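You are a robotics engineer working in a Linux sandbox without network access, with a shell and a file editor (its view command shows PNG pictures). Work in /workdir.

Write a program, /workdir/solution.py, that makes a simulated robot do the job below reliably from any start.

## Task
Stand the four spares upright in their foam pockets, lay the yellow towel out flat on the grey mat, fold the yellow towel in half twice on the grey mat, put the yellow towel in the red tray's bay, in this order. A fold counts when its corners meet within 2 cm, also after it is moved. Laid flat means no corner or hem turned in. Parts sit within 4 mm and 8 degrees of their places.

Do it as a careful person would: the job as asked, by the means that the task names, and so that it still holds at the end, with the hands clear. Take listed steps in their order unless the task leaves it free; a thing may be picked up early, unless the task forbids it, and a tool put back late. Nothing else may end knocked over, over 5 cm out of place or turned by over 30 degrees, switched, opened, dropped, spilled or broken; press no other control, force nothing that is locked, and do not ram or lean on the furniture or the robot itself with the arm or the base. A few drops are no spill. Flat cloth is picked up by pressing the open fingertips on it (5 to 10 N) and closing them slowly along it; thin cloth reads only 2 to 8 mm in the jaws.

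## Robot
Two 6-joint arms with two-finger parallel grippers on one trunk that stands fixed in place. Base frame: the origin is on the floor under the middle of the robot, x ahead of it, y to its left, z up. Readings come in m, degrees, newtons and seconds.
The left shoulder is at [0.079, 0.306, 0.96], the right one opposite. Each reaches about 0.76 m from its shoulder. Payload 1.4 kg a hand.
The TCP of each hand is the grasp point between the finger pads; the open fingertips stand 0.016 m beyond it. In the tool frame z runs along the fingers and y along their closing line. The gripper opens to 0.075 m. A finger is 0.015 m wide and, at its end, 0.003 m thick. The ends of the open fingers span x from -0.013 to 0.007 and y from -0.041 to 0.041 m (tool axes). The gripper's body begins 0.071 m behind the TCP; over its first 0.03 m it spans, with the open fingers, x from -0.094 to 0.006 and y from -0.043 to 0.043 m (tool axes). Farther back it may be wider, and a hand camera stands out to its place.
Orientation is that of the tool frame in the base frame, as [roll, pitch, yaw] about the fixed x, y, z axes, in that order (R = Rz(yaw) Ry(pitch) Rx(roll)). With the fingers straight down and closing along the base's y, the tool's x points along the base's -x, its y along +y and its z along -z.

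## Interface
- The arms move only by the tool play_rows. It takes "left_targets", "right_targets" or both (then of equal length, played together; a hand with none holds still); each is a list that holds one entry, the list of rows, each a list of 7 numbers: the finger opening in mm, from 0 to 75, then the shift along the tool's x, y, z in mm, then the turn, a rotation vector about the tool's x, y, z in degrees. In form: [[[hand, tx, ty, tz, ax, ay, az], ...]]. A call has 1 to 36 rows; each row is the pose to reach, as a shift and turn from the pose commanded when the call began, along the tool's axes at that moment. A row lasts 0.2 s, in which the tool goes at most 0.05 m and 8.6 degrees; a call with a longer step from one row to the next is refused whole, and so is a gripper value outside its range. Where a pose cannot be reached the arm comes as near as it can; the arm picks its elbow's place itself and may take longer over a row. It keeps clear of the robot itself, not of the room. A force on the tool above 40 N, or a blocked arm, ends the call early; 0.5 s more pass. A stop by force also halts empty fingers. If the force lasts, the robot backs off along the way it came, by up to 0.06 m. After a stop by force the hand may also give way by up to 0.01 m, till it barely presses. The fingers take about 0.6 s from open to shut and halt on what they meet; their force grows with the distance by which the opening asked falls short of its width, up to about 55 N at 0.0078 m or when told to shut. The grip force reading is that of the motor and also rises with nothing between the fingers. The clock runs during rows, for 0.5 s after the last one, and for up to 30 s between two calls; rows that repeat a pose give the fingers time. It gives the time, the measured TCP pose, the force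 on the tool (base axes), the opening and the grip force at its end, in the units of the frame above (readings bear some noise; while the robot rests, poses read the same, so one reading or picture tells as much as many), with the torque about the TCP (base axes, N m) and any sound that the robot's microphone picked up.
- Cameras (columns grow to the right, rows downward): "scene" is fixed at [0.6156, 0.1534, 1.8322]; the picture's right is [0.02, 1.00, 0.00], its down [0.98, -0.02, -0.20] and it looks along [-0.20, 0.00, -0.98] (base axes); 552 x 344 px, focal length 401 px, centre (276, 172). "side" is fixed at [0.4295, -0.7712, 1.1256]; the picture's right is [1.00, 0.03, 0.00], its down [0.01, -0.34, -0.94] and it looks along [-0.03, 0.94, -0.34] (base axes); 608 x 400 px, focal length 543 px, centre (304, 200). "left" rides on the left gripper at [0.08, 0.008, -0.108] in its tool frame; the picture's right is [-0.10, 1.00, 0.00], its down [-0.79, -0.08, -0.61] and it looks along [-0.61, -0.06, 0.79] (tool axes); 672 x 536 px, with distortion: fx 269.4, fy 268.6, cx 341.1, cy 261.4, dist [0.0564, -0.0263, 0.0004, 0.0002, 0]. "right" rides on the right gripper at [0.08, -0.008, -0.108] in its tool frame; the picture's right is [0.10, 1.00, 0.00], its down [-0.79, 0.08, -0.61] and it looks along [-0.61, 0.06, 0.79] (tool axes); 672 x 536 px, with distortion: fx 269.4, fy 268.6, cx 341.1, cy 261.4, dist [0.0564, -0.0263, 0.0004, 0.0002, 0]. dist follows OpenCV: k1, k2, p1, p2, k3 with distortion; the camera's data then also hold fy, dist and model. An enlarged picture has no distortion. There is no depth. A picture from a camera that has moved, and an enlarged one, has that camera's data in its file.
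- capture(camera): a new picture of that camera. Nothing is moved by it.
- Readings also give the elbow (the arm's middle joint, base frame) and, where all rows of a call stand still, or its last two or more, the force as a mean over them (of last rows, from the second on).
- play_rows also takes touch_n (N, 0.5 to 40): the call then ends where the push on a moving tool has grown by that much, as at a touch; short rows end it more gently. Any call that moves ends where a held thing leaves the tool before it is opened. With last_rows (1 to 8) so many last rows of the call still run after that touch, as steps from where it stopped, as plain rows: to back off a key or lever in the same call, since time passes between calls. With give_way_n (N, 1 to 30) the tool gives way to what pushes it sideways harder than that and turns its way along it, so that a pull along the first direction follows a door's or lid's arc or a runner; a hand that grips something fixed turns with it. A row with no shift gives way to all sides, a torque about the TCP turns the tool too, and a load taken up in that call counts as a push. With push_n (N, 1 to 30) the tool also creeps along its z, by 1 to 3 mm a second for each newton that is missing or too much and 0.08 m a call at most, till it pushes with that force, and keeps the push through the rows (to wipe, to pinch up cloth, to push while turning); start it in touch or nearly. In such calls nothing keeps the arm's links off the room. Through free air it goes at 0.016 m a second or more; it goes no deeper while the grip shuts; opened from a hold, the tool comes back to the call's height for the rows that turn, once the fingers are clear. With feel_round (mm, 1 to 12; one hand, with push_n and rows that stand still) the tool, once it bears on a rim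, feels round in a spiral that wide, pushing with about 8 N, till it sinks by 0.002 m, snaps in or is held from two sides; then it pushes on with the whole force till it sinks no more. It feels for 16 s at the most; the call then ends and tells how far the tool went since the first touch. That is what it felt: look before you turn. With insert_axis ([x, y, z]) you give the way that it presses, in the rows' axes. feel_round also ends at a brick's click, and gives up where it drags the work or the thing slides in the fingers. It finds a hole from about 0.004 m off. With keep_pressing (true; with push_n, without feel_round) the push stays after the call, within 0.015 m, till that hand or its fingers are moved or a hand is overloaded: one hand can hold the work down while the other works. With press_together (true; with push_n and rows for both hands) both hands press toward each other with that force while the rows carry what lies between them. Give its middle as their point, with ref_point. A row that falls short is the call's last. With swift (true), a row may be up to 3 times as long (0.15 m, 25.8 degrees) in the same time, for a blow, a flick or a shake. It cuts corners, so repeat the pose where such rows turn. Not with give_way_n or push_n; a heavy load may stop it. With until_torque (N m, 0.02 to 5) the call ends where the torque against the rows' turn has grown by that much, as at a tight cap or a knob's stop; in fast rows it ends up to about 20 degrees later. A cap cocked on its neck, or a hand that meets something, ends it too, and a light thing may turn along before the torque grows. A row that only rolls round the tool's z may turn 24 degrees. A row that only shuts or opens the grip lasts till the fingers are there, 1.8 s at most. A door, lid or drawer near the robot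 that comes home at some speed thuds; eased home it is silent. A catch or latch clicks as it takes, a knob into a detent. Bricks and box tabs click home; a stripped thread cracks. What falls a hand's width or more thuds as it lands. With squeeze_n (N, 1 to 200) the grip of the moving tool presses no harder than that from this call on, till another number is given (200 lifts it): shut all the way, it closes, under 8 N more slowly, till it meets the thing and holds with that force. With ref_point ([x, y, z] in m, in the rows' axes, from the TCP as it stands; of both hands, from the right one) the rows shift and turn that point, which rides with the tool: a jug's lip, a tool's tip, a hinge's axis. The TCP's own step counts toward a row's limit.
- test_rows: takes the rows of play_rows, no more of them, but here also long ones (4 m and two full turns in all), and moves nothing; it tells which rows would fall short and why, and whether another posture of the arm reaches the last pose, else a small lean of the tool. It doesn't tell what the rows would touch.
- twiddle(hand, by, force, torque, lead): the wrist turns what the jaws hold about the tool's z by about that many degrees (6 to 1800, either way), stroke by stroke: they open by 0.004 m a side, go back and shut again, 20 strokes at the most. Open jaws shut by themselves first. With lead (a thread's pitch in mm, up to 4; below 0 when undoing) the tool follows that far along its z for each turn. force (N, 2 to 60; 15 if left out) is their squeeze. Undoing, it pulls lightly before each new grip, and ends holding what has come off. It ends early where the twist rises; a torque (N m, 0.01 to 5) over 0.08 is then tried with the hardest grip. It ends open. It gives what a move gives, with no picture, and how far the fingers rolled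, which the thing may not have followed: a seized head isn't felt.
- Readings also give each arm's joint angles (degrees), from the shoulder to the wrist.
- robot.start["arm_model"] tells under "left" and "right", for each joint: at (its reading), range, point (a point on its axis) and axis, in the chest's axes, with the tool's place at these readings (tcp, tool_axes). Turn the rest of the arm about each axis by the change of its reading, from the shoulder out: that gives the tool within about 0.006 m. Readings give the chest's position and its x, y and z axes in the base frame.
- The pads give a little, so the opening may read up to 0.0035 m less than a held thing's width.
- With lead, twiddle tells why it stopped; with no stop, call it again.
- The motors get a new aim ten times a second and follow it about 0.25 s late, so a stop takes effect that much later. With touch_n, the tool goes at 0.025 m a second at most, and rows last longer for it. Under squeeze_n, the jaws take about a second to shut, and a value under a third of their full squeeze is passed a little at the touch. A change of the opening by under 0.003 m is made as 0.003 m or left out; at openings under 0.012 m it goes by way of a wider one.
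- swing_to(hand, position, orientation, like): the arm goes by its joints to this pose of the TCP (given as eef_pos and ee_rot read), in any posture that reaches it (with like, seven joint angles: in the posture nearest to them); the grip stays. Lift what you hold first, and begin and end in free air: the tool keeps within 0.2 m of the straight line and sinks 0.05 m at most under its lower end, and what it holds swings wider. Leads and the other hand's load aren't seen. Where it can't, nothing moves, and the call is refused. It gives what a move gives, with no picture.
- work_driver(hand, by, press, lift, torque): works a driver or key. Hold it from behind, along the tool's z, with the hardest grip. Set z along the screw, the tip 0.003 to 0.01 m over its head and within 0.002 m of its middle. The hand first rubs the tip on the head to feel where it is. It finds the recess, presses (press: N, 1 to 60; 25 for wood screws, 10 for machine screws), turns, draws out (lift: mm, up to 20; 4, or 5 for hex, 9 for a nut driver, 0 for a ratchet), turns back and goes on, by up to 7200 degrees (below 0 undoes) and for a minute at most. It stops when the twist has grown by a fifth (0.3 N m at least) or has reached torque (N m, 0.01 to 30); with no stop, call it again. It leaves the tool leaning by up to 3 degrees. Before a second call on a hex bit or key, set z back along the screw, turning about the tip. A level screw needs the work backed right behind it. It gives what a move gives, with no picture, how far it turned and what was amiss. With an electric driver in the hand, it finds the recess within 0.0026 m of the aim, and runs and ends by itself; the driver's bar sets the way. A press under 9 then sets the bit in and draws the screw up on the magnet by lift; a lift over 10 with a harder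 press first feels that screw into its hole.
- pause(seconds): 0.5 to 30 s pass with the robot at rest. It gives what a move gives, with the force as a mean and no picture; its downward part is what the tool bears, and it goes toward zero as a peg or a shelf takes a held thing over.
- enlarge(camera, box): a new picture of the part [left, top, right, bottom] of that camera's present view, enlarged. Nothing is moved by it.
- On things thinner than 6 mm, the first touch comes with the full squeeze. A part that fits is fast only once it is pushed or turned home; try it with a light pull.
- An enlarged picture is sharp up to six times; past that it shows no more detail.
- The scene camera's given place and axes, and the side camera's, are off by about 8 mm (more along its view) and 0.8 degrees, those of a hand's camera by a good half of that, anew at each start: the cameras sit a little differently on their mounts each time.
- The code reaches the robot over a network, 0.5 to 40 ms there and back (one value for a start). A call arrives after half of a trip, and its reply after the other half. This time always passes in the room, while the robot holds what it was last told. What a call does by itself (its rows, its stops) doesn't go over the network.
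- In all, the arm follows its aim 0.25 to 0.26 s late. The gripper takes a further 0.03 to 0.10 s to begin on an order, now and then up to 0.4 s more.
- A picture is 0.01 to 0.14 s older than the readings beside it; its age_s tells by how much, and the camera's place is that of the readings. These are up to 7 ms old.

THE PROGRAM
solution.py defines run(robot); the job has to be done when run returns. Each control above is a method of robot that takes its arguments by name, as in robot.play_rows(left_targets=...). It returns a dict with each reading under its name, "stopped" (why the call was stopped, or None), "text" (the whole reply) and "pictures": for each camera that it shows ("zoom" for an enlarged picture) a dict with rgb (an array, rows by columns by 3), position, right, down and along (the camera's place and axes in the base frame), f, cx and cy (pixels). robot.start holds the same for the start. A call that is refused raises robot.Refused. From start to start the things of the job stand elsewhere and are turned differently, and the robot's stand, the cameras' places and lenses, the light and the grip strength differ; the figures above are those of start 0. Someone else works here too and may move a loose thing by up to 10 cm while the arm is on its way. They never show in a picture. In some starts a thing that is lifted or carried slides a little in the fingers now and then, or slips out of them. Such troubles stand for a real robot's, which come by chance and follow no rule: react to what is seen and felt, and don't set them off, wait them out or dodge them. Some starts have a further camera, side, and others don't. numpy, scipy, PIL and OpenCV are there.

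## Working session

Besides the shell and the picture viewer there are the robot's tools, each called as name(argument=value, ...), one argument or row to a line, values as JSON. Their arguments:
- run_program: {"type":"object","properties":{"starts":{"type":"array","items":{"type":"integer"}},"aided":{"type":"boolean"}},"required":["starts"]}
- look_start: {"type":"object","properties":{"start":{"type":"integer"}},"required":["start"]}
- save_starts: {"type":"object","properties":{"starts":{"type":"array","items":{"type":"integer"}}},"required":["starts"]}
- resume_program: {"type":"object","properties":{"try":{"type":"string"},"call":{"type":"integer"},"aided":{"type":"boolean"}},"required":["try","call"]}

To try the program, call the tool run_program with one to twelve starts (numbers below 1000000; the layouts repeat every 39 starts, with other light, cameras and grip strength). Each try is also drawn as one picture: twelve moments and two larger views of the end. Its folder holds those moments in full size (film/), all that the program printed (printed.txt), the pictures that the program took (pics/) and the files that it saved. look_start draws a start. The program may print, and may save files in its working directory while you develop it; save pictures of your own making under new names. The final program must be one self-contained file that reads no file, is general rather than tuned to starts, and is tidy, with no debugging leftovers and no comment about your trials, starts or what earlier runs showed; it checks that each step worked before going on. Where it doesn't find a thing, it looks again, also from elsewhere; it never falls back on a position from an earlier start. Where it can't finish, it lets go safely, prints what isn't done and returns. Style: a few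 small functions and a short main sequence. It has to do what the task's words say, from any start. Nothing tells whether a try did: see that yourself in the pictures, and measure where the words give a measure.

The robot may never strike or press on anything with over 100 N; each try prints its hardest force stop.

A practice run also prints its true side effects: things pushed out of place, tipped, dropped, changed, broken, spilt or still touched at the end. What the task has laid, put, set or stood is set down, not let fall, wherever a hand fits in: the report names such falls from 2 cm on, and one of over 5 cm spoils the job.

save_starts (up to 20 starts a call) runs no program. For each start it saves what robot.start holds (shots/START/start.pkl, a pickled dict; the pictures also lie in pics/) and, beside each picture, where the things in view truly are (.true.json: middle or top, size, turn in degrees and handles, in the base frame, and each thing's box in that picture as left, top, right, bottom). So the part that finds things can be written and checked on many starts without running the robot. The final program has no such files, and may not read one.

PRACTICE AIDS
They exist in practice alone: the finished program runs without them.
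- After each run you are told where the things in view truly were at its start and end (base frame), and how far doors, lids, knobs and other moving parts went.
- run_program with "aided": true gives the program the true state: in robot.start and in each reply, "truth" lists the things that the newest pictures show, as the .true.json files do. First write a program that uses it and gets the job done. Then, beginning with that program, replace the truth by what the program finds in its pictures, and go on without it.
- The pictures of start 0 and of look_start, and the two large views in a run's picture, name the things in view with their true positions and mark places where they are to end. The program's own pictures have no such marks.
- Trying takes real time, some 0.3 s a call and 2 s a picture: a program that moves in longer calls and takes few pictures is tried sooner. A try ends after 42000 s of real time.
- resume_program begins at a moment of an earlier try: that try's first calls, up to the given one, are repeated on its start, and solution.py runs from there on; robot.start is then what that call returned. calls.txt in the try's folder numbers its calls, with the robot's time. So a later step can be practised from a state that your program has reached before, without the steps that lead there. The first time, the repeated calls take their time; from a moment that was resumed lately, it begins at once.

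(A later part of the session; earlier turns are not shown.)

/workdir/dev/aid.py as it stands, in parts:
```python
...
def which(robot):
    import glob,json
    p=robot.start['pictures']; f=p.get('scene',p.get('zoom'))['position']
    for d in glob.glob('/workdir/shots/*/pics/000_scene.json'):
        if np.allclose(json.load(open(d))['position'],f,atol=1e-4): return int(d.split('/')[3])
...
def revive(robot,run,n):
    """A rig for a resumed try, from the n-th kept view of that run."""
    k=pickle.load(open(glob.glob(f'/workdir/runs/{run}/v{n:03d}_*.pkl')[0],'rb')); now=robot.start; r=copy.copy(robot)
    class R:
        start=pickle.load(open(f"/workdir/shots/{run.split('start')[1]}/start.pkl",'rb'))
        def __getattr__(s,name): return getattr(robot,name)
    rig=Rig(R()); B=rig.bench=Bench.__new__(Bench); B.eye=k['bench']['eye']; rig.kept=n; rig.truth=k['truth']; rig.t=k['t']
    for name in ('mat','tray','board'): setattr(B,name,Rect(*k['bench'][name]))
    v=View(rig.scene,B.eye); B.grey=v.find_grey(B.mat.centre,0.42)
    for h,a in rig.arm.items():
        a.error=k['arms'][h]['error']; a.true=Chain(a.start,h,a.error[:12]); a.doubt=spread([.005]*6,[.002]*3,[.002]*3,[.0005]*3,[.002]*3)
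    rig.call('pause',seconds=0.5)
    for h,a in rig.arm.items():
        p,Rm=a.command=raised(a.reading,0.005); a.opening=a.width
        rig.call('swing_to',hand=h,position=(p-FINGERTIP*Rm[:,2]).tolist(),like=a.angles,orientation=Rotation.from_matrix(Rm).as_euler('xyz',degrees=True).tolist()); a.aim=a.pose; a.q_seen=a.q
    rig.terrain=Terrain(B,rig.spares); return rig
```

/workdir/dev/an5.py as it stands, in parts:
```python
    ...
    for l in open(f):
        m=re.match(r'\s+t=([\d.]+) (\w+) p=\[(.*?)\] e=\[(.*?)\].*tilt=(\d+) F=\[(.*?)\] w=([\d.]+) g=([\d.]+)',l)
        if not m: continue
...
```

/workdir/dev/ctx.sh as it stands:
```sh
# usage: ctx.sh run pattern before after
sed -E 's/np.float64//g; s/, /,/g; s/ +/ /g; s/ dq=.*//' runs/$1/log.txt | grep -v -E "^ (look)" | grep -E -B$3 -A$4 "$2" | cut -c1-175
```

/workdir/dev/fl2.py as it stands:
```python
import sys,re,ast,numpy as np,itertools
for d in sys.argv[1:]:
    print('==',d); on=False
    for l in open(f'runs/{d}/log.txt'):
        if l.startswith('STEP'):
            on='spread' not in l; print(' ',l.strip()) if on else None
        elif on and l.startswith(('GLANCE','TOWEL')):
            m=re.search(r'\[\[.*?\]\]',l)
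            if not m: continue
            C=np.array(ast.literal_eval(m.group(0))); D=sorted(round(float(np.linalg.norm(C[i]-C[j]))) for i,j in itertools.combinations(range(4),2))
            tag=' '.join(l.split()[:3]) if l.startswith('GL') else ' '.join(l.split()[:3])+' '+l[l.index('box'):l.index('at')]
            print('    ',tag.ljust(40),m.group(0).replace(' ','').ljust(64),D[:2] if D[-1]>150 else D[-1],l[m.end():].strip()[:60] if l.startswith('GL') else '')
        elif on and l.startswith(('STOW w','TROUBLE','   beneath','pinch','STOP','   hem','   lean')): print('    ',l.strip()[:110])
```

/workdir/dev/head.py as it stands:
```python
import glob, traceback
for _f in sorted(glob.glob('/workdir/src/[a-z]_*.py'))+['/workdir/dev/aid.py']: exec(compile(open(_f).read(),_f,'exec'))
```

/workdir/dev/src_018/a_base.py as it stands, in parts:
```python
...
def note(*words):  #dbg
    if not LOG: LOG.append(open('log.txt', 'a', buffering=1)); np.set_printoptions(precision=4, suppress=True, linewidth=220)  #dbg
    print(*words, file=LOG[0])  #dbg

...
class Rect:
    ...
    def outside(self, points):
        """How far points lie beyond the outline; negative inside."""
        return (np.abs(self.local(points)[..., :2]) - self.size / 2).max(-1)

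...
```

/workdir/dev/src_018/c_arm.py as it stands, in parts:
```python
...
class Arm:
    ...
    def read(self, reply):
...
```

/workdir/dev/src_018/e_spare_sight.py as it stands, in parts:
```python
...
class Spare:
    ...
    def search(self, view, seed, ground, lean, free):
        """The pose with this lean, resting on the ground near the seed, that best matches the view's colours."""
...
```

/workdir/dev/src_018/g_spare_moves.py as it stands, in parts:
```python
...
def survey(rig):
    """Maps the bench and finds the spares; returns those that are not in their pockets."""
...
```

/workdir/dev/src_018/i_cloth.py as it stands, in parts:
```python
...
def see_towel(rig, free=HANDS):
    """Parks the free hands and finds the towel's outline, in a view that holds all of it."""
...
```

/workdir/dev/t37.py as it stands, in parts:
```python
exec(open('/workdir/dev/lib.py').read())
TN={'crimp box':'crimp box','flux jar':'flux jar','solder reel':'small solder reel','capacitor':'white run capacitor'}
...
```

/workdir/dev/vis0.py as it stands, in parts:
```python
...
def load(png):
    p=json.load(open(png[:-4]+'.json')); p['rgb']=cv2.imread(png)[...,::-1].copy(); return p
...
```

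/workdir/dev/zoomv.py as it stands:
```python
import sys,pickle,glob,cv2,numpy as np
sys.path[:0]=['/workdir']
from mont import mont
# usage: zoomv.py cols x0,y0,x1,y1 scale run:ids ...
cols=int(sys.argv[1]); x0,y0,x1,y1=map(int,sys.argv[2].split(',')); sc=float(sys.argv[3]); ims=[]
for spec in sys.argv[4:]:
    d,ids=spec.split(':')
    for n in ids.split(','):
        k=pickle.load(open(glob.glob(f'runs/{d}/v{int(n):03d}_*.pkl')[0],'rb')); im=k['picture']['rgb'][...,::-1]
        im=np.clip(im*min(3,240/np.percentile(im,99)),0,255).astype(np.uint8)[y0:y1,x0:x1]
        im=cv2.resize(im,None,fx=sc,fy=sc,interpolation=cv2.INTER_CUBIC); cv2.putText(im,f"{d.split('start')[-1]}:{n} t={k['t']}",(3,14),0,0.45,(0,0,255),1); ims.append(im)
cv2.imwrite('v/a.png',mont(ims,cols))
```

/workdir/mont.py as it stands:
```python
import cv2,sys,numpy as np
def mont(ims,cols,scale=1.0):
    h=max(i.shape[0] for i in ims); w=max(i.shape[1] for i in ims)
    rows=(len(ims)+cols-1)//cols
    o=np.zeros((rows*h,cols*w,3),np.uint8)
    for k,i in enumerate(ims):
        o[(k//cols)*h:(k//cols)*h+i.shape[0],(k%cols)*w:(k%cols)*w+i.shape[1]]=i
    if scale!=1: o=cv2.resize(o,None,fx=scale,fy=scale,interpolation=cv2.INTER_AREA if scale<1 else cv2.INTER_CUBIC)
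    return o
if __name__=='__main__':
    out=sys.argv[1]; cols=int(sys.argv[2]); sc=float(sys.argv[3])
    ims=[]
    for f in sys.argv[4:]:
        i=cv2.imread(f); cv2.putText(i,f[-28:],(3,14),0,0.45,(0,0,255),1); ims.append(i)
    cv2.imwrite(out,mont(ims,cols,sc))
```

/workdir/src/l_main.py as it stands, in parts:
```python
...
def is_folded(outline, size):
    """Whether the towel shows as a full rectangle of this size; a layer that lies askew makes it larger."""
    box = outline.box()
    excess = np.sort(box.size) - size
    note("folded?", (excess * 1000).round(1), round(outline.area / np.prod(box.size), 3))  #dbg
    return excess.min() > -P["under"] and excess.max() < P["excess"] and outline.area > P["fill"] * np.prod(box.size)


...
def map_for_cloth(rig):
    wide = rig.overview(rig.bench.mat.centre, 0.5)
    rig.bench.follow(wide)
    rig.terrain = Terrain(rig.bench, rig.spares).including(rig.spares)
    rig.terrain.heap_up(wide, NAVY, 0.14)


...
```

```bash
cd /workdir; grep -E " 162\.[89] | 163\.0 " runs/018_start16/calls.txt; grep -E " 203\.[456] " runs/018_start9/calls.txt; grep -E " 236\.[678] " runs/018_start17/calls.txt; cat dev/head.py > solution.py; cat >> solution.py <<'E'
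FROM={1:('018_start1',38),16:('018_start16',40),9:('018_start9',42),17:('018_start17',46)}
def run(robot):
    t0=time.time(); k=which(robot); rig=revive(robot,*FROM[k]); note('WALL',time.ctime())
    try:
        survey(rig)
        for step in (fold_across,turn_bundle,stow):
            o=see_towel(rig); map_for_cloth(rig); note('STEP',step.__name__,rig.t); step(rig,o)
        o=see_towel(rig); is_folded(o,BUNDLE); note('STOW outside',rig.bench.bay.outside(o.points).max())
    except Exception: note('END',traceback.format_exc())
    note('END',rig.t,time.ctime())
E
grep -n "def survey" -A22 src/*.py | cut -c1-170
```

```text
106 162.9 s play_rows
107 163.0 s enlarge
108 163.0 s enlarge
124 203.5 s play_rows
125 203.5 s enlarge
126 203.6 s enlarge
144 236.7 s play_rows
145 236.7 s enlarge
146 236.7 s enlarge
src/g_spare_moves.py:49:def survey(rig):
src/g_spare_moves.py-50-    """Maps the bench and finds the spares; returns those that are not in their pockets."""
src/g_spare_moves.py-51-    rig.park()
src/g_spare_moves.py-52-    bench, wide = rig.bench, rig.overview(rig.bench.mat.centre, 0.5)
src/g_spare_moves.py-53-    bench.follow(wide)
src/g_spare_moves.py-54-    close, last = rig.overview(bench.foam.centre, 0.13), {spare: spare.pose for spare in rig.spares}
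src/g_spare_moves.py-55-    for spare in rig.spares:
src/g_spare_moves.py-56-        spare.seated = spare.seated and spare.shows_at(close, spare.seat(bench.foam.pose))
src/g_spare_moves.py-57-        spare.pose = spare.seat(bench.foam.pose) if spare.seated else None
src/g_spare_moves.py-58-    (centre, R), share = fit_foam(close, bench, rig.spares, spread(0.003, 0.003, 1e-4, 1e-4, 1e-4, 0.01))
src/g_spare_moves.py-59-    note("survey foam", ((centre - bench.foam.centre) * 1000).round(1), round(share, 2))  #dbg
src/g_spare_moves.py-60-    bench.tray = Rect(at_height(centre - FOAM_SHIFT * R[:, 0], TRAY_RIM), bearing(R[:, 0]), TRAY_SIZE)
src/g_spare_moves.py-61-    rig.terrain = Terrain(bench, rig.spares)
src/g_spare_moves.py-62-    rig.terrain.heap_up(wide, YELLOW, 0.075)
src/g_spare_moves.py-63-    rig.terrain.heap_up(wide, NAVY, 0.14)
src/g_spare_moves.py-64-    for spare in rig.spares:
src/g_spare_moves.py-65-        spare.pose = spare.pose or locate(rig, spare, last[spare], wide)
src/g_spare_moves.py-66-    for spare in rig.spares:
src/g_spare_moves.py-67-        spare.pose = spare.pose or locate_from_hands(rig, spare)
src/g_spare_moves.py-68-    tell(rig, "survey")  #dbg
src/g_spare_moves.py-69-    return [spare for spare in rig.spares if not spare.seated]
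src/g_spare_moves.py-70-
src/g_spare_moves.py-71-
```

resume_program(
  try="018_start1",
  call=103,
  aided=true,
)

```text
start 1: the program ran to its end; ended at 245 s after 76 calls; force stops 0; side effects: none; picture: runs/019_start1/film.png
truly, at the start (base frame, m): small solder reel middle [0.298, 0.396, 0.761], turned -142.0 degrees; flux jar middle [0.591, 0.357, 0.757], turned -177.0 degrees; crimp box middle [0.485, 0.395, 0.76], turned -100.0 degrees; white run capacitor middle [0.586, 0.46, 0.772], turned -178.0 degrees; yellow towel middle [0.426, 0.121, 0.758], its own corners [[0.442, 0.208, 0.738], [0.499, 0.115, 0.739], [0.462, -0.029, 0.738], [0.478, 0.184, 0.765]], 26% lying open; grey mat top [0.49, 0.135, 0.735], turned -90.0 degrees; red tray's bay top [0.507, -0.195, 0.739], turned -90.0 degrees; red call-out tray middle [0.465, -0.195, 0.75], turned -90.0 degrees; narrow spares board middle [0.445, 0.432, 0.739], turned -88.0 degrees
truly, at the end (base frame, m): small solder reel middle [0.298, 0.396, 0.761], turned -142.0 degrees; flux jar middle [0.591, 0.357, 0.757], turned -177.0 degrees; crimp box middle [0.484, 0.401, 0.76], turned -99.0 degrees; white run capacitor middle [0.586, 0.46, 0.772], turned -178.0 degrees; yellow towel middle [0.509, -0.174, 0.752], its own corners [[0.503, -0.267, 0.745], [0.634, -0.229, 0.743], [0.636, -0.258, 0.744], [0.468, -0.22, 0.751]], 36% lying open; grey mat top [0.49, 0.135, 0.735], turned -90.0 degrees; red tray's bay top [0.507, -0.195, 0.739], turned -90.0 degrees; red call-out tray middle [0.465, -0.195, 0.75], turned -90.0 degrees; narrow spares board middle [0.445, 0.432, 0.739], turned -88.0 degrees
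```

resume_program(
  try="018_start16",
  call=107,
  aided=true,
)

```text
start 16: the program ran to its end; ended at 249 s after 73 calls; force stops 0; side effects: none; picture: runs/020_start16/film.png
truly, at the start (base frame, m): small solder reel middle [0.497, 0.517, 0.761], turned -17.0 degrees; flux jar middle [0.349, 0.554, 0.757], turned 129.0 degrees; crimp box middle [0.318, 0.459, 0.76], turned -91.0 degrees; white run capacitor middle [0.551, 0.46, 0.772], turned -41.0 degrees; yellow towel middle [0.376, 0.171, 0.758], its own corners [[0.392, 0.258, 0.738], [0.449, 0.165, 0.739], [0.412, 0.021, 0.738], [0.428, 0.234, 0.765]], 26% lying open; grey mat top [0.44, 0.185, 0.735], turned -90.0 degrees; red tray's bay top [0.457, -0.145, 0.739], turned -90.0 degrees; red call-out tray middle [0.415, -0.145, 0.75], turned -90.0 degrees; narrow spares board middle [0.394, 0.477, 0.739], turned -88.0 degrees
truly, at the end (base frame, m): small solder reel middle [0.497, 0.517, 0.761], turned -17.0 degrees; flux jar middle [0.349, 0.554, 0.757], turned 129.0 degrees; crimp box middle [0.318, 0.459, 0.76], turned -91.0 degrees; white run capacitor middle [0.551, 0.46, 0.772], turned -41.0 degrees; yellow towel middle [0.452, -0.161, 0.754], its own corners [[0.541, -0.228, 0.763], [0.553, -0.22, 0.755], [0.548, -0.203, 0.742], [0.525, -0.217, 0.742]], 26% lying open; grey mat top [0.44, 0.185, 0.735], turned -90.0 degrees; red tray's bay top [0.457, -0.145, 0.739], turned -90.0 degrees; red call-out tray middle [0.415, -0.145, 0.75], turned -90.0 degrees; narrow spares board middle [0.394, 0.477, 0.739], turned -88.0 degrees; insulating tape middle [0.65, -0.54, 0.969], turned 0.0 degrees
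```

```bash
cd /workdir; ls runs | tail -3; for r in $(ls runs | tail -2); do grep -E "^(WALL|END)" runs/$r/log.txt; python3 dev/fl2.py $r; done
```

```text
018_start9
019_start1
020_start16
WALL Wed Dec 30 21:48:19 2026
END 245.3 Wed Dec 30 21:56:16 2026
== 019_start1
  STEP fold_across 160.3
     pinch left [-60, -165, 0] [0.0036 1.     0.    ] 0.28 True 0.024 pitch 16 lean 14
     hem 0.5 0.49
     GLANCE closed 177.2                      [[-40,206,4],[-53,204,11],[-45,-156,19],[-40,-167,3]]            [15, 20] {'left': ([-62, -154, 8], 0.0024)}
     GLANCE arched 183.3                      [[-40,206,4],[-53,204,11],[-35,185,55],[24,-17,5]]               [15, 51] {'left': ([-56, 174, 48], 0.0024)}
     beneath left -1.2
     GLANCE placed 185.8                      [[-40,207,4],[-54,205,11],[-38,202,32],[28,-9,6]]                [16, 27] {'left': ([-56, 193, 28], 0.0024)}
     lean [np.float64(55.0)]
     GLANCE let go                            [[-40,207,3],[-53,205,9],[-45,208,13],[28,-9,6]]                 [9, 11] {}
     TOWEL 60 194.1 box [182. 286.]           [[-40,207,3],[-53,205,9],[-45,208,13],[28,-9,6]]                 [9, 11] 
  STEP turn_bundle 194.1
     GLANCE pressed 200.6                     [[-38,205,2],[-51,204,4],[-41,209,2],[28,-9,6]]                  [5, 11] {}
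     GLANCE slid 205.5                        [[5,-145,2],[3,-133,5],[10,-141,1],[-163,-214,23]]               [6, 11] {}
     TOWEL 63 212.9 box [251. 206.]           [[14,-141,3],[12,-128,9],[20,-136,14],[-163,-214,23]]            [12, 13] 
  STEP stow 212.9
     pinch right [0, -143, 0] [-0.1048  0.9945  0.    ] 0.0 True 0.032 pitch 0 lean 19
     hem 1.5 0.47
     GLANCE closed 224.1                      [[8,-125,4],[9,-124,8],[14,-132,22],[-176,-214,26]]              [4, 17] {'right': ([0, -124, 10], 0.0073)}
     STOW w 0.0066
     GLANCE hanging 232.6                     [[-74,-332,117],[-104,-226,361],[-105,-228,377],[-77,-287,199]]  [16, 94] {'right': ([-110, -228, 360], 0.0042)}
     GLANCE placed 238.7                      [[17,-401,12],[138,-355,34],[139,-365,48],[-19,-355,16]]         [17, 59] {'right': ([129, -356, 34], 0.0038)}
     TOWEL 72 245.3 box [266. 180.]           [[18,-402,10],[149,-362,8],[151,-391,9],[-18,-355,16]]           [29, 60] 
WALL Wed Dec 30 22:11:43 2026
END 248.6 Wed Dec 30 22:23:15 2026
== 020_start16
  STEP fold_across 165.5
     pinch left [-7, -170, 0] [0.0077 1.     0.    ] 0.14 True 0.024 pitch 8 lean 14
     hem 0.5 0.49
     GLANCE closed 181.1                      [[15,-165,12],[10,-165,25],[4,201,10],[17,199,7]]                [13, 14] {'left': ([-5, -162, 11], 0.007)}
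     GLANCE arched 187.7                      [[17,177,48],[13,185,51],[4,201,10],[17,199,7]]                  47 {'left': ([-2, 175, 46], 0.0037)}
     beneath left -7.3
     GLANCE placed 190.3                      [[14,192,22],[10,199,27],[0,204,9],[13,202,6]]                   23 {'left': ([-4, 190, 21], 0.0037)}
     lean [np.float64(52.0)]
     GLANCE let go                            [[10,198,19],[7,211,14],[-2,211,9],[10,209,5]]                   20 {}
     TOWEL 58 198.3 box [144. 194.]           [[10,198,19],[7,211,14],[-2,211,9],[10,209,5]]                   20 
  STEP turn_bundle 198.3
     GLANCE pressed 204.9                     [[12,198,10],[8,211,9],[-1,210,4],[10,210,2]]                    19 {}
     GLANCE slid 209.5                        [[43,-134,10],[53,-129,9],[52,-120,4],[53,-132,2]]               18 {}
     TOWEL 61 216.1 box [191. 141.]           [[46,-131,19],[58,-126,14],[56,-118,9],[57,-129,5]]              19 
  STEP stow 216.1
     pinch right [34, -132, 0] [-0.1995  0.9799  0.    ] 0.14 True 0.032 pitch 8 lean 19
     hem 0.5 0.49
     GLANCE closed 229.1                      [[48,-128,36],[58,-126,32],[58,-115,16],[55,-116,13]]            27 {'right': ([34, -115, 13], 0.007)}
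     STOW w 0.007
     GLANCE hanging 237.1                     [[-76,-255,307],[-65,-256,306],[-57,-256,283],[-60,-257,281]]    31 {'right': ([-78, -254, 282], 0.007)}
     GLANCE placed 242.0                      [[101,-398,50],[111,-396,44],[111,-386,22],[94,-393,8]]          43 {'right': ([89, -386, 27], 0.007)}
     TOWEL 70 248.6 box [203. 150.]           [[103,-412,28],[115,-404,20],[110,-387,7],[87,-401,7]]           33 
```

```bash
cd /workdir; ls runs/020_start16/v*.pkl | sed 's/.*\///' | tr '\n' ' '; python3 dev/zoomv.py 4 140,60,540,400 1.2 020_start16:53,54,55,56,57,60,65,66,67,68,69 019_start1:55,56,57,58
```

```text
v041_zoom.pkl v042_zoom.pkl v043_zoom.pkl v044_zoom.pkl v045_zoom.pkl v046_zoom.pkl v047_zoom.pkl v048_zoom.pkl v049_zoom.pkl v050_zoom.pkl v051_zoom.pkl v052_zoom.pkl v053_left.pkl v054_left.pkl v055_left.pkl v056_left.pkl v057_left.pkl v058_zoom.pkl v059_zoom.pkl v060_left.pkl v061_zoom.pkl v062_zoom.pkl v063_right.pkl v064_right.pkl v065_right.pkl v066_right.pkl v067_right.pkl v068_zoom.pkl v069_zoom.pkl v070_zoom.pkl 
```

View /workdir/v/a.png

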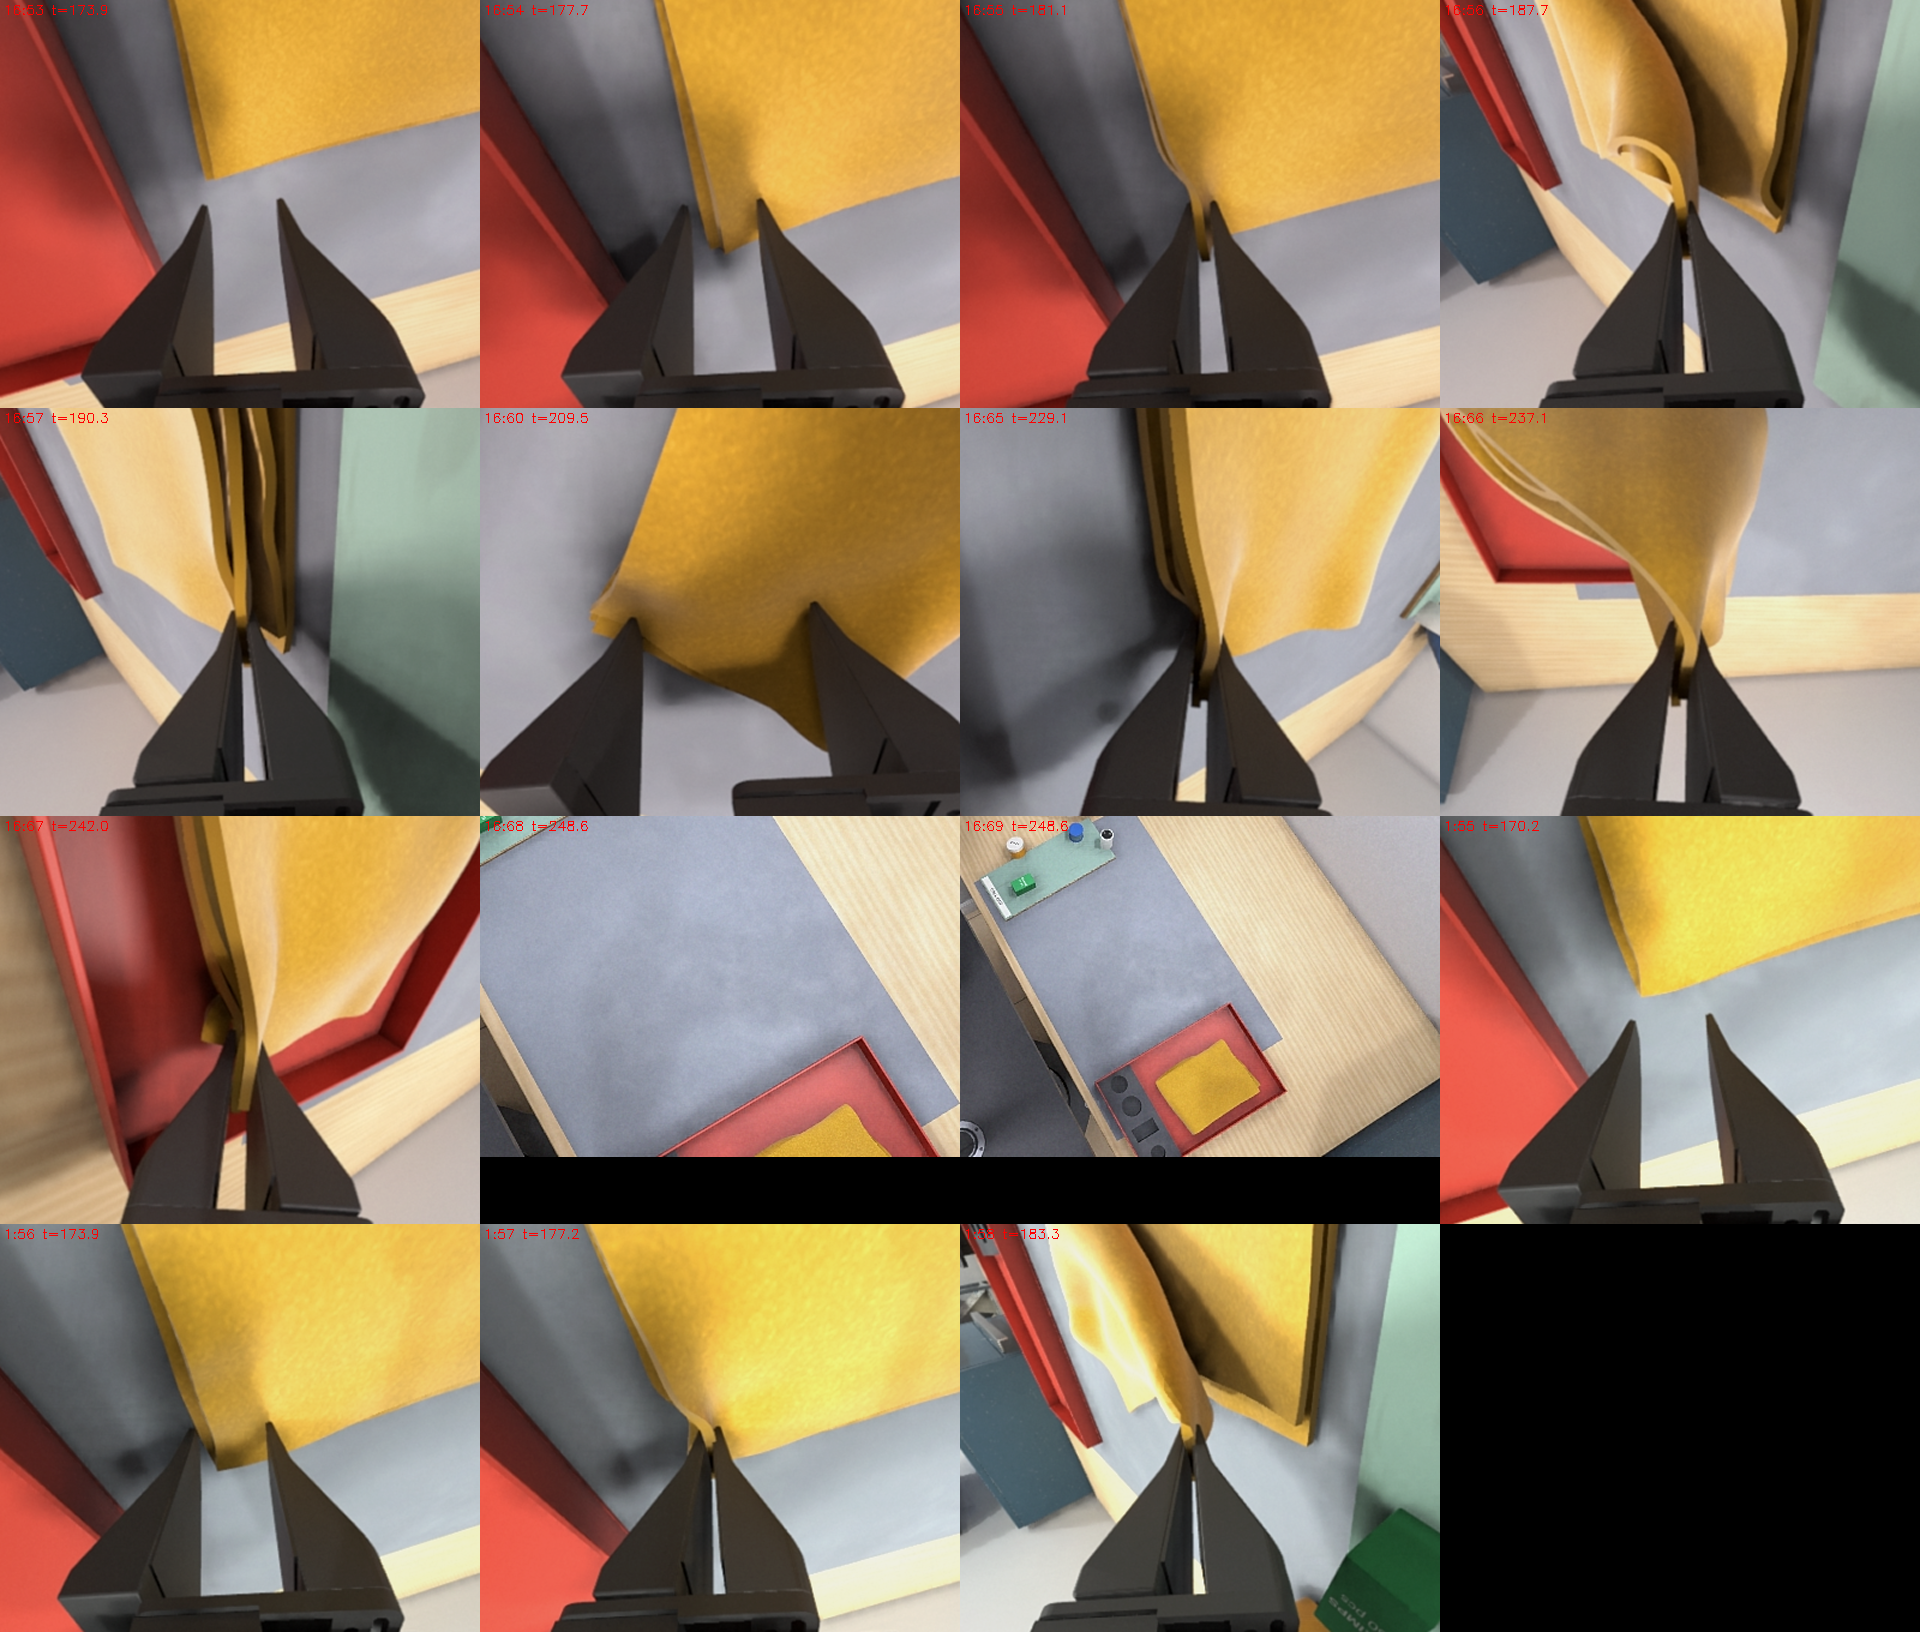

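```bash
cd /workdir; cat > dev/t39.py <<'E'
exec(open('/workdir/dev/lib.py').read())
# finger ends at the views taken just before / after closing in steady pinches
import re
for run in sys.argv[1:]:
    L=open(f'/workdir/runs/{run}/log.txt').read().split('\n'); print('==',run)
    for i,l in enumerate(L):
        if l.startswith('pinch') and 'True' in l and '0.018' not in l.split('True')[1]:
            hand=l.split()[1]; inw=np.array(re.search(r'\] \[(.*?)\]',l).group(1).split(),float); vs=[]
            for m in L[i+1:i+40]:
                if m.startswith('   view') and hand in m: vs.append(int(m.split()[1]))
                if m.startswith('GLANCE'): break
            w=[re.search(r'w=([\d.]+)',m).group(1) for m in L[i+1:i+60] if m.startswith('   t=') and hand in m]
            out=l[l.index('True')+5:]
            for n in vs[1:3]:
                k=pickle.load(open(glob.glob(f'/workdir/runs/{run}/v{n:03d}_*.pkl')[0],'rb')); a=k['arms'][hand]; p,R=a['pose']; sg=np.sign(R[:,1]@inw)
                low=lambda side:min((p+R@[x,side*sg*(a['width']/2+t),0])[2] for x in (.007,-.009) for t in (0,.003))-TABLE
                out+=f" | w {a['width']*1000:.1f} lean {np.degrees(np.arcsin(R[:,1]@Z*sg)):.1f} outer {low(-1)*1000:.1f} inner {low(1)*1000:.1f}"
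            print(out,'| later w',w[5:8])
E
python3 dev/t39.py 018_start{0,1,2,6,7,9,16,17,19} 019_start1 020_start16 017_start{2,6,9,16,19} | cut -c1-200; sh dev/ctx.sh 019_start1 "^pinch left" 0 16
```

```text
== 018_start0
0.024 pitch 0 lean 14 | w 29.3 lean 14.0 outer 4.0 inner 11.8 | w 4.2 lean 12.2 outer 5.2 inner 6.7 | later w ['0.0024', '0.0024', '0.0154']
== 018_start1
0.024 pitch 8 lean 14 | w 30.1 lean 13.6 outer 1.6 inner 9.4 | w 5.9 lean 12.5 outer 6.9 inner 8.8 | later w ['0.0056', '0.0059', '0.0059']
0.036 pitch 0 lean 29 | w 46.5 lean 29.5 outer 3.6 inner 27.9 | w 17.8 lean 38.7 outer 0.6 inner 13.6 | later w ['0.0175', '0.0098', '0.0095']
== 018_start2
0.024 pitch 0 lean 14 | w 29.5 lean 13.3 outer 2.7 inner 10.2 | w 4.0 lean 12.6 outer 9.2 inner 10.7 | later w ['0.004', '0.004', '0.004']
0.036 pitch 32 lean 29 | w 46.4 lean 29.8 outer 9.1 inner 33.6 | w 5.4 lean 39.6 outer 8.2 inner 13.5 | later w ['0.005', '0.005', '0.005']
== 018_start6
0.024 pitch 0 lean 14 | w 29.7 lean 13.6 outer 2.7 inner 10.4 | w 4.5 lean 11.9 outer 10.9 inner 12.4 | later w ['0.0039', '0.0039', '0.0039']
0.036 pitch 16 lean 29 | w 46.5 lean 29.8 outer 5.0 inner 29.6 | w 3.9 lean 39.4 outer 9.0 inner 13.4 | later w ['0.0039', '0.0036', '0.0036']
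== 018_start7
0.024 pitch 0 lean 14 | w 29.6 lean 12.1 outer 2.5 inner 9.3 | w 5.1 lean 11.6 outer 5.3 inner 6.9 | later w ['0.0051', '0.0048', '0.0048']
0.036 pitch 16 lean 29 | w 46.2 lean 28.7 outer 0.1 inner 23.7 | w 7.5 lean 39.1 outer 6.6 inner 13.2 | later w ['0.0071', '0.0071', '0.0071']
== 018_start9
0.024 pitch 0 lean 14 | w 29.4 lean 13.4 outer 3.9 inner 11.4 | w 3.8 lean 11.8 outer 11.3 inner 12.7 | later w ['0.0038', '0.0038', '0.0042']
0.036 pitch 0 lean 23 | w 44.5 lean 23.3 outer 0.3 inner 19.1 | w 8.3 lean 38.2 outer 6.1 inner 13.1 | later w ['0.008', '0.0077', '0.0077']
== 018_start16
0.024 pitch 0 lean 14 | w 29.6 lean 13.6 outer 1.9 inner 9.5 | w 5.9 lean 12.2 outer 5.1 inner 7.0 | later w ['0.0059', '0.0059', '0.0189']
0.036 pitch 8 lean 29 | w 47.4 lean 28.8 outer 1.3 inner 25.6 | w 8.9 lean 38.7 outer 6.2 inner 13.7 | later w ['0.0085', '0.0081', '0.0081']
== 018_start17
0.024 pitch 24 lean 14 | w 29.4 lean 13.6 outer 1.7 inner 9.3 | w 6.4 lean 11.9 outer 6.2 inner 8.2 | later w ['0.005', '0.0055', '0.0056']
0.036 pitch 0 lean 23 | w 44.7 lean 22.8 outer 1.9 inner 20.4 | w 9.0 lean 38.4 outer 5.5 inner 13.0 | later w ['0.0084', '0.0083', '0.0078']
== 018_start19
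0.024 pitch 0 lean 14 | w 29.8 lean 13.3 outer 2.8 inner 10.3 | w 8.0 lean 12.5 outer 7.4 inner 9.8 | later w ['0.004', '0.0042', '0.0042']
0.036 pitch 0 lean 23 | w 44.2 lean 24.5 outer 3.6 inner 23.1 | w 8.4 lean 38.7 outer 6.7 inner 13.8 | later w ['0.008', '0.0076', '0.0076']
== 019_start1
0.024 pitch 16 lean 14 | w 30.1 lean 14.3 outer 3.9 inner 12.1 | w 2.4 lean 11.8 outer 4.9 inner 6.0 | later w ['0.0024', '0.0024', '0.0024']
0.032 pitch 0 lean 19 | w 39.5 lean 20.1 outer 3.4 inner 18.0 | w 7.3 lean 38.6 outer 6.1 inner 12.5 | later w ['0.0042', '0.0042', '0.0038']
== 020_start16
0.024 pitch 8 lean 14 | w 30.0 lean 13.7 outer 1.9 inner 9.7 | w 7.0 lean 11.4 outer 8.8 inner 10.7 | later w ['0.0056', '0.0037', '0.0037']
0.032 pitch 8 lean 19 | w 39.2 lean 19.7 outer 3.3 inner 17.5 | w 7.0 lean 37.7 outer 8.2 inner 14.3 | later w ['0.007', '0.007', '0.007']
== 017_start2
0.026 | w 31.3 lean 11.0 outer 2.9 inner 9.5 | w 4.0 lean 9.6 outer 6.7 inner 7.8 | later w ['0.0036', '0.0036', '0.0036']
0.058 | w 63.4 lean 11.2 outer 0.9 inner 13.7 | w 8.6 lean 10.2 outer 8.5 inner 10.6 | later w ['0.0086', '0.0086', '0.0086']
0.042 | later w []
== 017_start6
0.026 | w 31.5 lean 11.3 outer 3.2 inner 10.0 | w 8.1 lean 9.2 outer 7.9 inner 9.7 | later w ['0.0042', '0.0042', '0.0042']
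0.042 | w 47.4 lean 13.6 outer 4.6 inner 16.4 | w 8.1 lean 12.5 outer 7.1 inner 9.5 | later w ['0.0078', '0.0075', '0.0075']
0.042 | w 46.5 lean 8.0 outer 8.4 inner 15.3 | w 13.5 lean 7.4 outer 10.8 inner 12.9 | later w ['0.0129', '0.0132', '0.0132']
0.058 | later w []
== 017_start9
0.026 | w 31.4 lean 11.1 outer 3.1 inner 9.7 | w 8.0 lean 9.3 outer 7.4 inner 9.1 | later w ['0.0058', '0.0058', '0.0058']
0.042 | w 46.7 lean 13.7 outer 4.9 inner 16.6 | w 9.0 lean 12.6 outer 11.1 inner 13.7 | later w ['0.0077', '0.0077', '0.0077']
0.042 | w 46.7 lean 15.7 outer 1.6 inner 15.0 | w 8.6 lean 13.1 outer 11.6 inner 14.2 | later w ['0.008', '0.0077', '0.0074']
0.042 | w 47.4 lean 14.7 outer 4.3 inner 17.1 | w 8.0 lean 13.4 outer 6.0 inner 8.5 | later w ['0.007', '0.007', '0.0067']
0.042 | w 46.7 lean 14.6 outer 3.1 inner 15.6 | w 0.0 lean 10.0 outer 3.9 inner 4.4 | later w ['0.0', '0.0131', '0.0131']
== 017_start16
0.026 | w 30.7 lean 11.1 outer 3.4 inner 9.9 | w 5.9 lean 9.8 outer 7.0 inner 8.6 | later w ['0.0056', '0.0059', '0.0059']
0.058 | w 62.9 lean 11.1 outer -2.2 inner 10.4 | w 9.6 lean 9.6 outer 2.0 inner 4.1 | later w ['0.0096', '0.0092', '0.0092']
== 017_start19
0.026 | w 30.6 lean 11.3 outer 2.9 inner 9.5 | w 5.8 lean 10.2 outer 5.8 inner 7.4 | later w ['0.0056', '0.006', '0.006']
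0.042 | w 46.8 lean 13.7 outer 5.0 inner 16.8 | w 8.6 lean 12.5 outer 14.5 inner 17.0 | later w ['0.0084', '0.0082', '0.0084']
0.058 | w 63.0 lean 11.3 outer 5.3 inner 18.2 | w 11.0 lean 9.6 outer 11.4 inner 13.7 | later w ['0.0088', '0.0086', '0.0084']
0.042 | w 47.2 lean 15.6 outer 8.4 inner 22.0 | w 9.6 lean 14.9 outer 12.7 inner 15.9 | later w ['0.008', '0.0076', '0.0072']
pinch left [-60,-165,0] [0.0036 1. 0. ] 0.28 True 0.024 pitch 16 lean 14
 t=170.2 left p=[ 0.429 -0.0174 0.8018] e=[-0.2 -2.5 1.1] r=[-0.3 0.2 0.1] tilt=21 F=[-5.5 4.6 0.5] w=0.0301 g=0.0
 view 55 left
 hem 0.5 0.49
 t=171.6 left p=[ 0.4325 -0.0178 0.7683] e=[ 3.2 -3.4 2.6] r=[-0.8 -0.6 0.2] tilt=21 F=[ 0.1 -1. 1.6] w=0.0301 g=0.0
 t=172.3 left p=[ 0.4259 -0.0096 0.7602] e=[-3.3 4.7 -5.5] r=[ 0.6 0.8 -0.2] tilt=21 F=[ 0.4 -1.1 1.2] w=0.0301 g=0.0
 t=173.9 left p=[ 0.4273 -0.0108 0.7448] e=[-1.9 3.5 4.1] r=[ 0.7 0.5 -0.3] tilt=21 F=[-4.2 5.8 3.9] w=0.0301 g=0.1
 view 56 left
 t=176.4 left p=[ 0.4271 -0.0135 0.7429] e=[ -2.1 -10.7 0.9] r=[-1.9 0. -0.1] tilt=20 F=[ 2.2 -5.4 7.5] w=0.0024 g=51.1
 grip 177.2 [(0.0024,50.8)] None
 view 57 left
GLANCE closed 177.2 [[-40,206,4],[-53,204,11],[-45,-156,19],[-40,-167,3]] {'left': ([-62,-154,8],0.0024)}
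 t=178.8 left p=[ 0.4282 -0.0005 0.7726] e=[ 1. 0.5 -0.1] r=[-0.3 0. -0.2] tilt=21 F=[ 0.3 -0.8 -1.7] w=0.0024 g=50.7
FOLD left start [-43,-162,3] end [-40,203,3] b [-58,196,0] w 0.0024
 t=183.3 left p=[0.4334 0.3149 0.7832] e=[2.2 1.8 2. ] r=[ 0.6 -0.3 -0.1] tilt=54 F=[-5.9 -3.7 1.8] w=0.0024 g=51.2
GLANCE arched 183.3 [[-40,206,4],[-53,204,11],[-35,185,55],[24,-17,5]] {'left': ([-56,174,48],0.0024)}
 view 58 left
```

```bash
cd /workdir; for r in 019_start1 018_start9 018_start0; do echo == $r; grep -A7 -E "^pinch" runs/$r/log.txt | grep -E "^pinch|   t=" | sed -E 's/ +/ /g; s/ p=\[[^]]*\]//; s/ F=\[[^]]*\]//; s/ w=.* dq/ dq/; s/ tilt=[0-9]*//' | tail -22 | cut -c1-130; done
```

```text
== 019_start1
pinch left [-60, -165, 0] [0.0036 1. 0. ] 0.28 True 0.024 pitch 16 lean 14
 t=170.2 left e=[-0.2 -2.5 1.1] r=[-0.3 0.2 0.1] dq=[ 0.1 0.6 -1.5 0.9 -0.3 0.2]
 t=171.6 left e=[ 3.2 -3.4 2.6] r=[-0.8 -0.6 0.2] dq=[-0. -0.1 -0.6 -0.3 -0.1 0.2]
 t=172.3 left e=[-3.3 4.7 -5.5] r=[ 0.6 0.8 -0.2] dq=[-0.1 -0.2 1.8 -0.7 -0.1 -0.4]
 t=173.9 left e=[-1.9 3.5 4.1] r=[ 0.7 0.5 -0.3] dq=[-0.1 -0.4 -0.1 1.3 0.2 -0.3]
pinch right [0, -143, 0] [-0.1048 0.9945 0. ] 0.0 True 0.032 pitch 0 lean 19
 t=217.1 right e=[ 2.6 -2.1 4.2] r=[-0.5 -0.7 -0.2] dq=[-0.1 -0.2 -0.7 0.6 0.8 -0.1]
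 t=218.4 right e=[ 1.7 -0.3 1.5] r=[-0.1 -0.3 0.3] dq=[-0. 0.5 -1.5 0.8 0.2 -0.4]
 t=220.2 right e=[3.6 2.6 4.5] r=[ 0.5 -1. -0. ] dq=[ 0.1 -0.6 0.1 -0.7 0. 0.1]
== 018_start9
pinch right [-58, -42, 0] [0.9842 0.1769 0. ] 0.0 False 0.03 pitch 0 lean 4
 t=99.3 right e=[-0. -1.7 2.4] r=[ 0.1 0. -1. ] dq=[-0.2 -0.6 0.5 -0. -0. 0.8]
 t=100.7 right e=[-0.4 -0.9 -1.9] r=[-0.2 0.1 -0.2] dq=[-0. 0.2 0.1 -0.1 0. 0.2]
 t=102.4 right e=[-0.6 -0.7 3.6] r=[-0.2 0.1 -0.1] dq=[ 0. -0.3 -0.2 0.7 0. 0.1]
 t=105.6 right e=[9.5 2.2 2.6] r=[ 0.1 -2.6 0.7] dq=[ 0. -0.2 0.1 -1.4 2.1 -0.8]
pinch left [-52, 204, 0] [ 0.9866 -0.1629 0. ] 0.0 False 0.024 pitch 0 lean 5
pinch right [-79, -140, 0] [0.9999 0.0104 0. ] 0.0 False 0.024 pitch 0 lean 5
 t=139.5 left e=[-2.9 0. -1.7] r=[-0.2 0.6 -0.1] dq=[-0.2 0.1 0.2 0.3 -0.3 -0.3]
 t=139.5 right e=[-1.9 0.2 0.6] r=[-0. 0.2 0.1] dq=[ 0.2 -0.1 0.1 0.2 -0.1 0.1]
pinch left [-99, 187, 0] [0.9986 0.052 0. ] 0.0 True 0.018 pitch 0 lean 7
pinch right [-78, -157, 0] [0.9986 0.052 0. ] 0.0 True 0.018 pitch 0 lean 7
 t=175.8 left e=[-2.9 -0.4 -1.2] r=[-0.1 0.8 0.4] dq=[ 0.1 0.4 -0.2 0.6 -0.1 0.5]
 t=175.8 right e=[-1.4 0.9 0.6] r=[0.2 0.1 0.1] dq=[ 0.2 -0.2 0.1 0. -0.2 0.1]
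pinch left [-10, -174, 0] [-0.0009 1. 0. ] 0.0 True 0.024 pitch 0 lean 14
 t=209.1 left e=[ 0.9 -1.9 3. ] r=[-0.6 -0.5 0.2] dq=[ 0. -0.8 0.7 -0.6 -0.1 0.3]
 t=210.5 left e=[ 4. -2.6 0.4] r=[-0.7 -0.8 0.4] dq=[-0.1 -0.1 -0.3 -0.7 0. 0.3]
 t=211.4 left e=[-4.4 3.7 -7.7] r=[ 1. 1. -0.1] dq=[ 0.1 0.8 0.6 0.1 0. -0. ]
 t=213.0 left e=[ 2.1 -2.8 4.5] r=[-0.3 -0.3 -0.1] dq=[ 0.1 0.7 -2.5 1.4 0. -0. ]
pinch right [-11, 19, 0] [0.0015 1. 0. ] 0.1 True 0.036 pitch 0 lean 23
 t=256.5 right e=[-0.9 0.3 1.5] r=[-0.1 -0.3 -0.3] dq=[ 0.2 -0.7 1. -0.5 0.4 0.4]
 t=257.9 right e=[-0.8 -0.9 -2.2] r=[-0.3 0.2 0.4] dq=[ 0. 0.5 -0.5 0.5 -0. -0.4]
 t=259.6 right e=[-1.2 -0.8 3.5] r=[0. 0.1 0.2] dq=[ 0. -0.7 0.5 0.2 -0.1 -0.2]
== 018_start0
 t=167.6 left e=[ 0.4 -3.4 2.9] r=[-0.8 -0.6 -0.2] dq=[ 0.2 -0.8 0.7 -0.8 -0.2 -0.1]
 t=168.9 left e=[-2.1 -0.4 -3.1] r=[0. 0. 0.1] dq=[ 0.2 -0.2 1.1 -0.8 -0. 0.3]
 t=170.7 left e=[-3. 2. 4.9] r=[ 0.3 0.3 -0.3] dq=[ 0.1 -1. 1.1 0.4 0.1 -0.2]
pinch left [-204, 198, 0] [ 0.9998 -0.0202 0. ] 0.15 False 0.024 pitch 0 lean 5
 t=195.4 left e=[-0.8 -1. -0.1] r=[-0.3 0.5 0.1] dq=[ 0.1 0.3 -0.3 0.6 -0.1 0.1]
 t=196.8 left e=[-1.8 -0.2 -1.9] r=[-0.2 0.3 0.5] dq=[-0.2 0.3 0.2 -0.2 -0. 0.3]
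 t=198.5 left e=[-1.5 -0.7 4.4] r=[-0.3 0.1 0. ] dq=[-0.2 -0.9 0. 1.1 -0.3 -0.1]
 t=201.5 left e=[ 6.3 -0.6 5.1] r=[-0.3 -1.5 -0.5] dq=[ 0.1 -0.8 -0.2 -0.2 -1. -0.4]
pinch right [-102, -25, 0] [-0.044 0.999 0. ] 0.7 False 0.03 pitch 40 lean 4
 t=220.6 right e=[-10.1 -30.8 112.2] r=[-0.7 0.8 0.7] dq=[ -1. -12.7 -1.8 14.7 -1. -1.6]
 t=222.8 right e=[ 8.8 5.7 16. ] r=[ 0.6 -1.3 0.6] dq=[-0.3 0.2 -3.3 1.2 0.3 -1.3]
 t=224.0 right e=[6.6 6.3 9.8] r=[ 0.9 -1.4 0.7] dq=[-0.1 -0.1 -1.2 -0.8 0.2 -1.2]
pinch left [-164, 49, 0] [ 0.4928 -0.8701 0. ] 0.0 False 0.03 pitch 0 lean 4
 t=251.8 left e=[ 8.3 -6.4 5.1] r=[ 1.2 -2.6 -0.9] dq=[ 1.7 -1.1 -0.2 -1.2 1.6 0.7]
 t=253.2 left e=[ 8.5 -0.7 1. ] r=[ 1.2 -2.3 0. ] dq=[ 0.7 -0.5 0.1 -1.7 1.6 0.6]
 t=253.9 left e=[ 8.9 -0.4 0.3] r=[ 1.1 -2.4 -0.7] dq=[ 0.6 -0.4 0.1 -1.9 1.4 -0.1]
 t=255.6 left e=[11.1 -0.3 3.2] r=[ 0.9 -2.6 -0.9] dq=[ 0.5 -0.7 -0.4 -1.4 1.2 -0.5]
pinch right [-147, -50, 0] [0.9823 0.1874 0. ] 0.28 False 0.03 pitch 16 lean 4
 t=294.1 right e=[ 3.9 -4.9 1.3] r=[-0.4 -0. -0.1] dq=[-0.5 0.1 -0.5 0.8 0.2 -0.5]
 t=295.5 right e=[ 1.6 -5. -0.4] r=[-0.3 0.5 -0.5] dq=[-0.5 -0.4 0.7 0.2 -0.2 0.1]
 t=296.2 right e=[ 4.1 -2.5 -0. ] r=[ 0.2 -0.1 -0.9] dq=[-0.5 -0.4 0.8 -0.7 0. 0.5]
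 t=297.9 right e=[-0.3 -7.5 -1.6] r=[-1. 0.8 -0.7] dq=[-0.4 -0.1 0.4 0.9 0.1 0.2]
```

```bash
cd /workdir; cat runs/016_start1/solution.py | tail -25; head -c 1500 runs/016_start1/log.txt; ls -t dev/*.py | head -12
```

```text
for _f in sorted(glob.glob('/workdir/src/[a-z]_*.py'))+['/workdir/dev/aid.py']: exec(compile(open(_f).read(),_f,'exec'))
def run(robot):
    rig=Rig(robot); data=[]
    def raw(tag,offs,base):
        t={}
        for h,a in rig.arm.items():
            poses=[a.stated.pose(base[h]+np.radians(o)*np.ones(6)*SG)[0] for o in offs]; t[h+'_targets']=[[a.row(p,0.05) for p in poses]]
            a.command=poses[-1]
        r=rig.call('play_rows',**t)
        data.append(dict(tag=tag,t=r['t'],stop=r['stopped'],off=np.ones(6)*offs[-1]*SG,**{h:dict(q=np.degrees(a.q+a.play-base[h]),F=np.r_[a.force,r[h+'_wrist_torque']],J=a.stated.pose(a.q)[1]) for h,a in rig.arm.items()}))
    SG=np.array([1,1,-1,1,1,1])
    for x,y,z in ((0.30,0.2,0.91),(0.48,0.25,0.90)):
        rig.move({h:(np.array([x,SIDE[h]*y,z]),hand_down(Y)) for h in HANDS})
        base={h:a.q.copy() for h,a in rig.arm.items()}
        raw('ramp',[-1,-2,-3],base); raw('ramp',[-2,-1,0,1,2],base); raw('wait',[2],base); raw('wait',[2]*8,base)
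        o=2
        for i in range(14): o-=0.3; raw('down',[o],base)
        for i in range(14): o+=0.3; raw('up',[o],base)
        for i in range(6): o+=0.1; raw('fine',[o],base)
        raw('jump',[-1],base); raw('wait',[-1],base); raw('jump',[2.5],base); raw('wait',[2.5],base)
        raw('slow',list(np.linspace(2.5,-1,12)[1:]),base); raw('slow',list(np.linspace(-1,2.5,12)[1:]),base)
        raw('fast',[0,-3],base); raw('fast',[0,3],base)
        for s in (1,-1):
            raw('ramp',[0,3*s],base); raw('dither',[s*S*a*(-1)**(i+1) for i,a in enumerate((2.2,1.9,1.65,1.4,1.2,1.0,0.8,0.6)) for S in [SLACK/SLACK[1]] for _ in (0,1)]+[0],base)
    pickle.dump(data,open('data.pkl','wb'))
   t=2.8 left p=[0.30012133 0.19867072 0.90864394] e=[ 0.1 -1.3 -1.4] r=[-0.3  0.3 -0.2] tilt=0 F=[-2.8  2.2 -0.8] w=0.0749 g=0.0 dq=[ 0.   0.4 -0.  -0.2 -0.4 -0.2]
   t=2.8 right p=[ 0.3009 -0.1976  0.9109] e=[0.9 2.4 0.9] r=[ 0.1 -0.3 -0.1] tilt=0 F=[2.9 1.9 0.8] w=0.0749 g=0.1 dq=[ 0.3 -0.  -0.2 -0.1 -0.   0.5]
   t=56.3 left p=[0.4807 0.2502 0.9016] e=[0.7 0.2 1.6] r=[-0.2 -0.1  0.1] tilt=0 F=[-7.3 -0.2 -1.3] w=0.0749 g=0.0 dq=[-0.1  0.1 -0.5  0.3 -0.2  0. ]
   t=56.3 right p=[ 0.4807 -0.2498  0.9006] e=[0.7 0.2 0.6] r=[ 0.  -0.2 -0.1] tilt=0 F=[-6.1  0.9 -2.1] w=0.0749 g=0.1 dq=[-0.  -0.  -0.1 -0.1 -0.   0.1]
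dev/t39.py
dev/t5.py
dev/aid.py
dev/fl2.py
dev/t37.py
dev/t38.py
dev/t36.py
dev/t35.py
dev/zoomv.py
dev/t34.py
dev/t33.py
dev/t32.py
```

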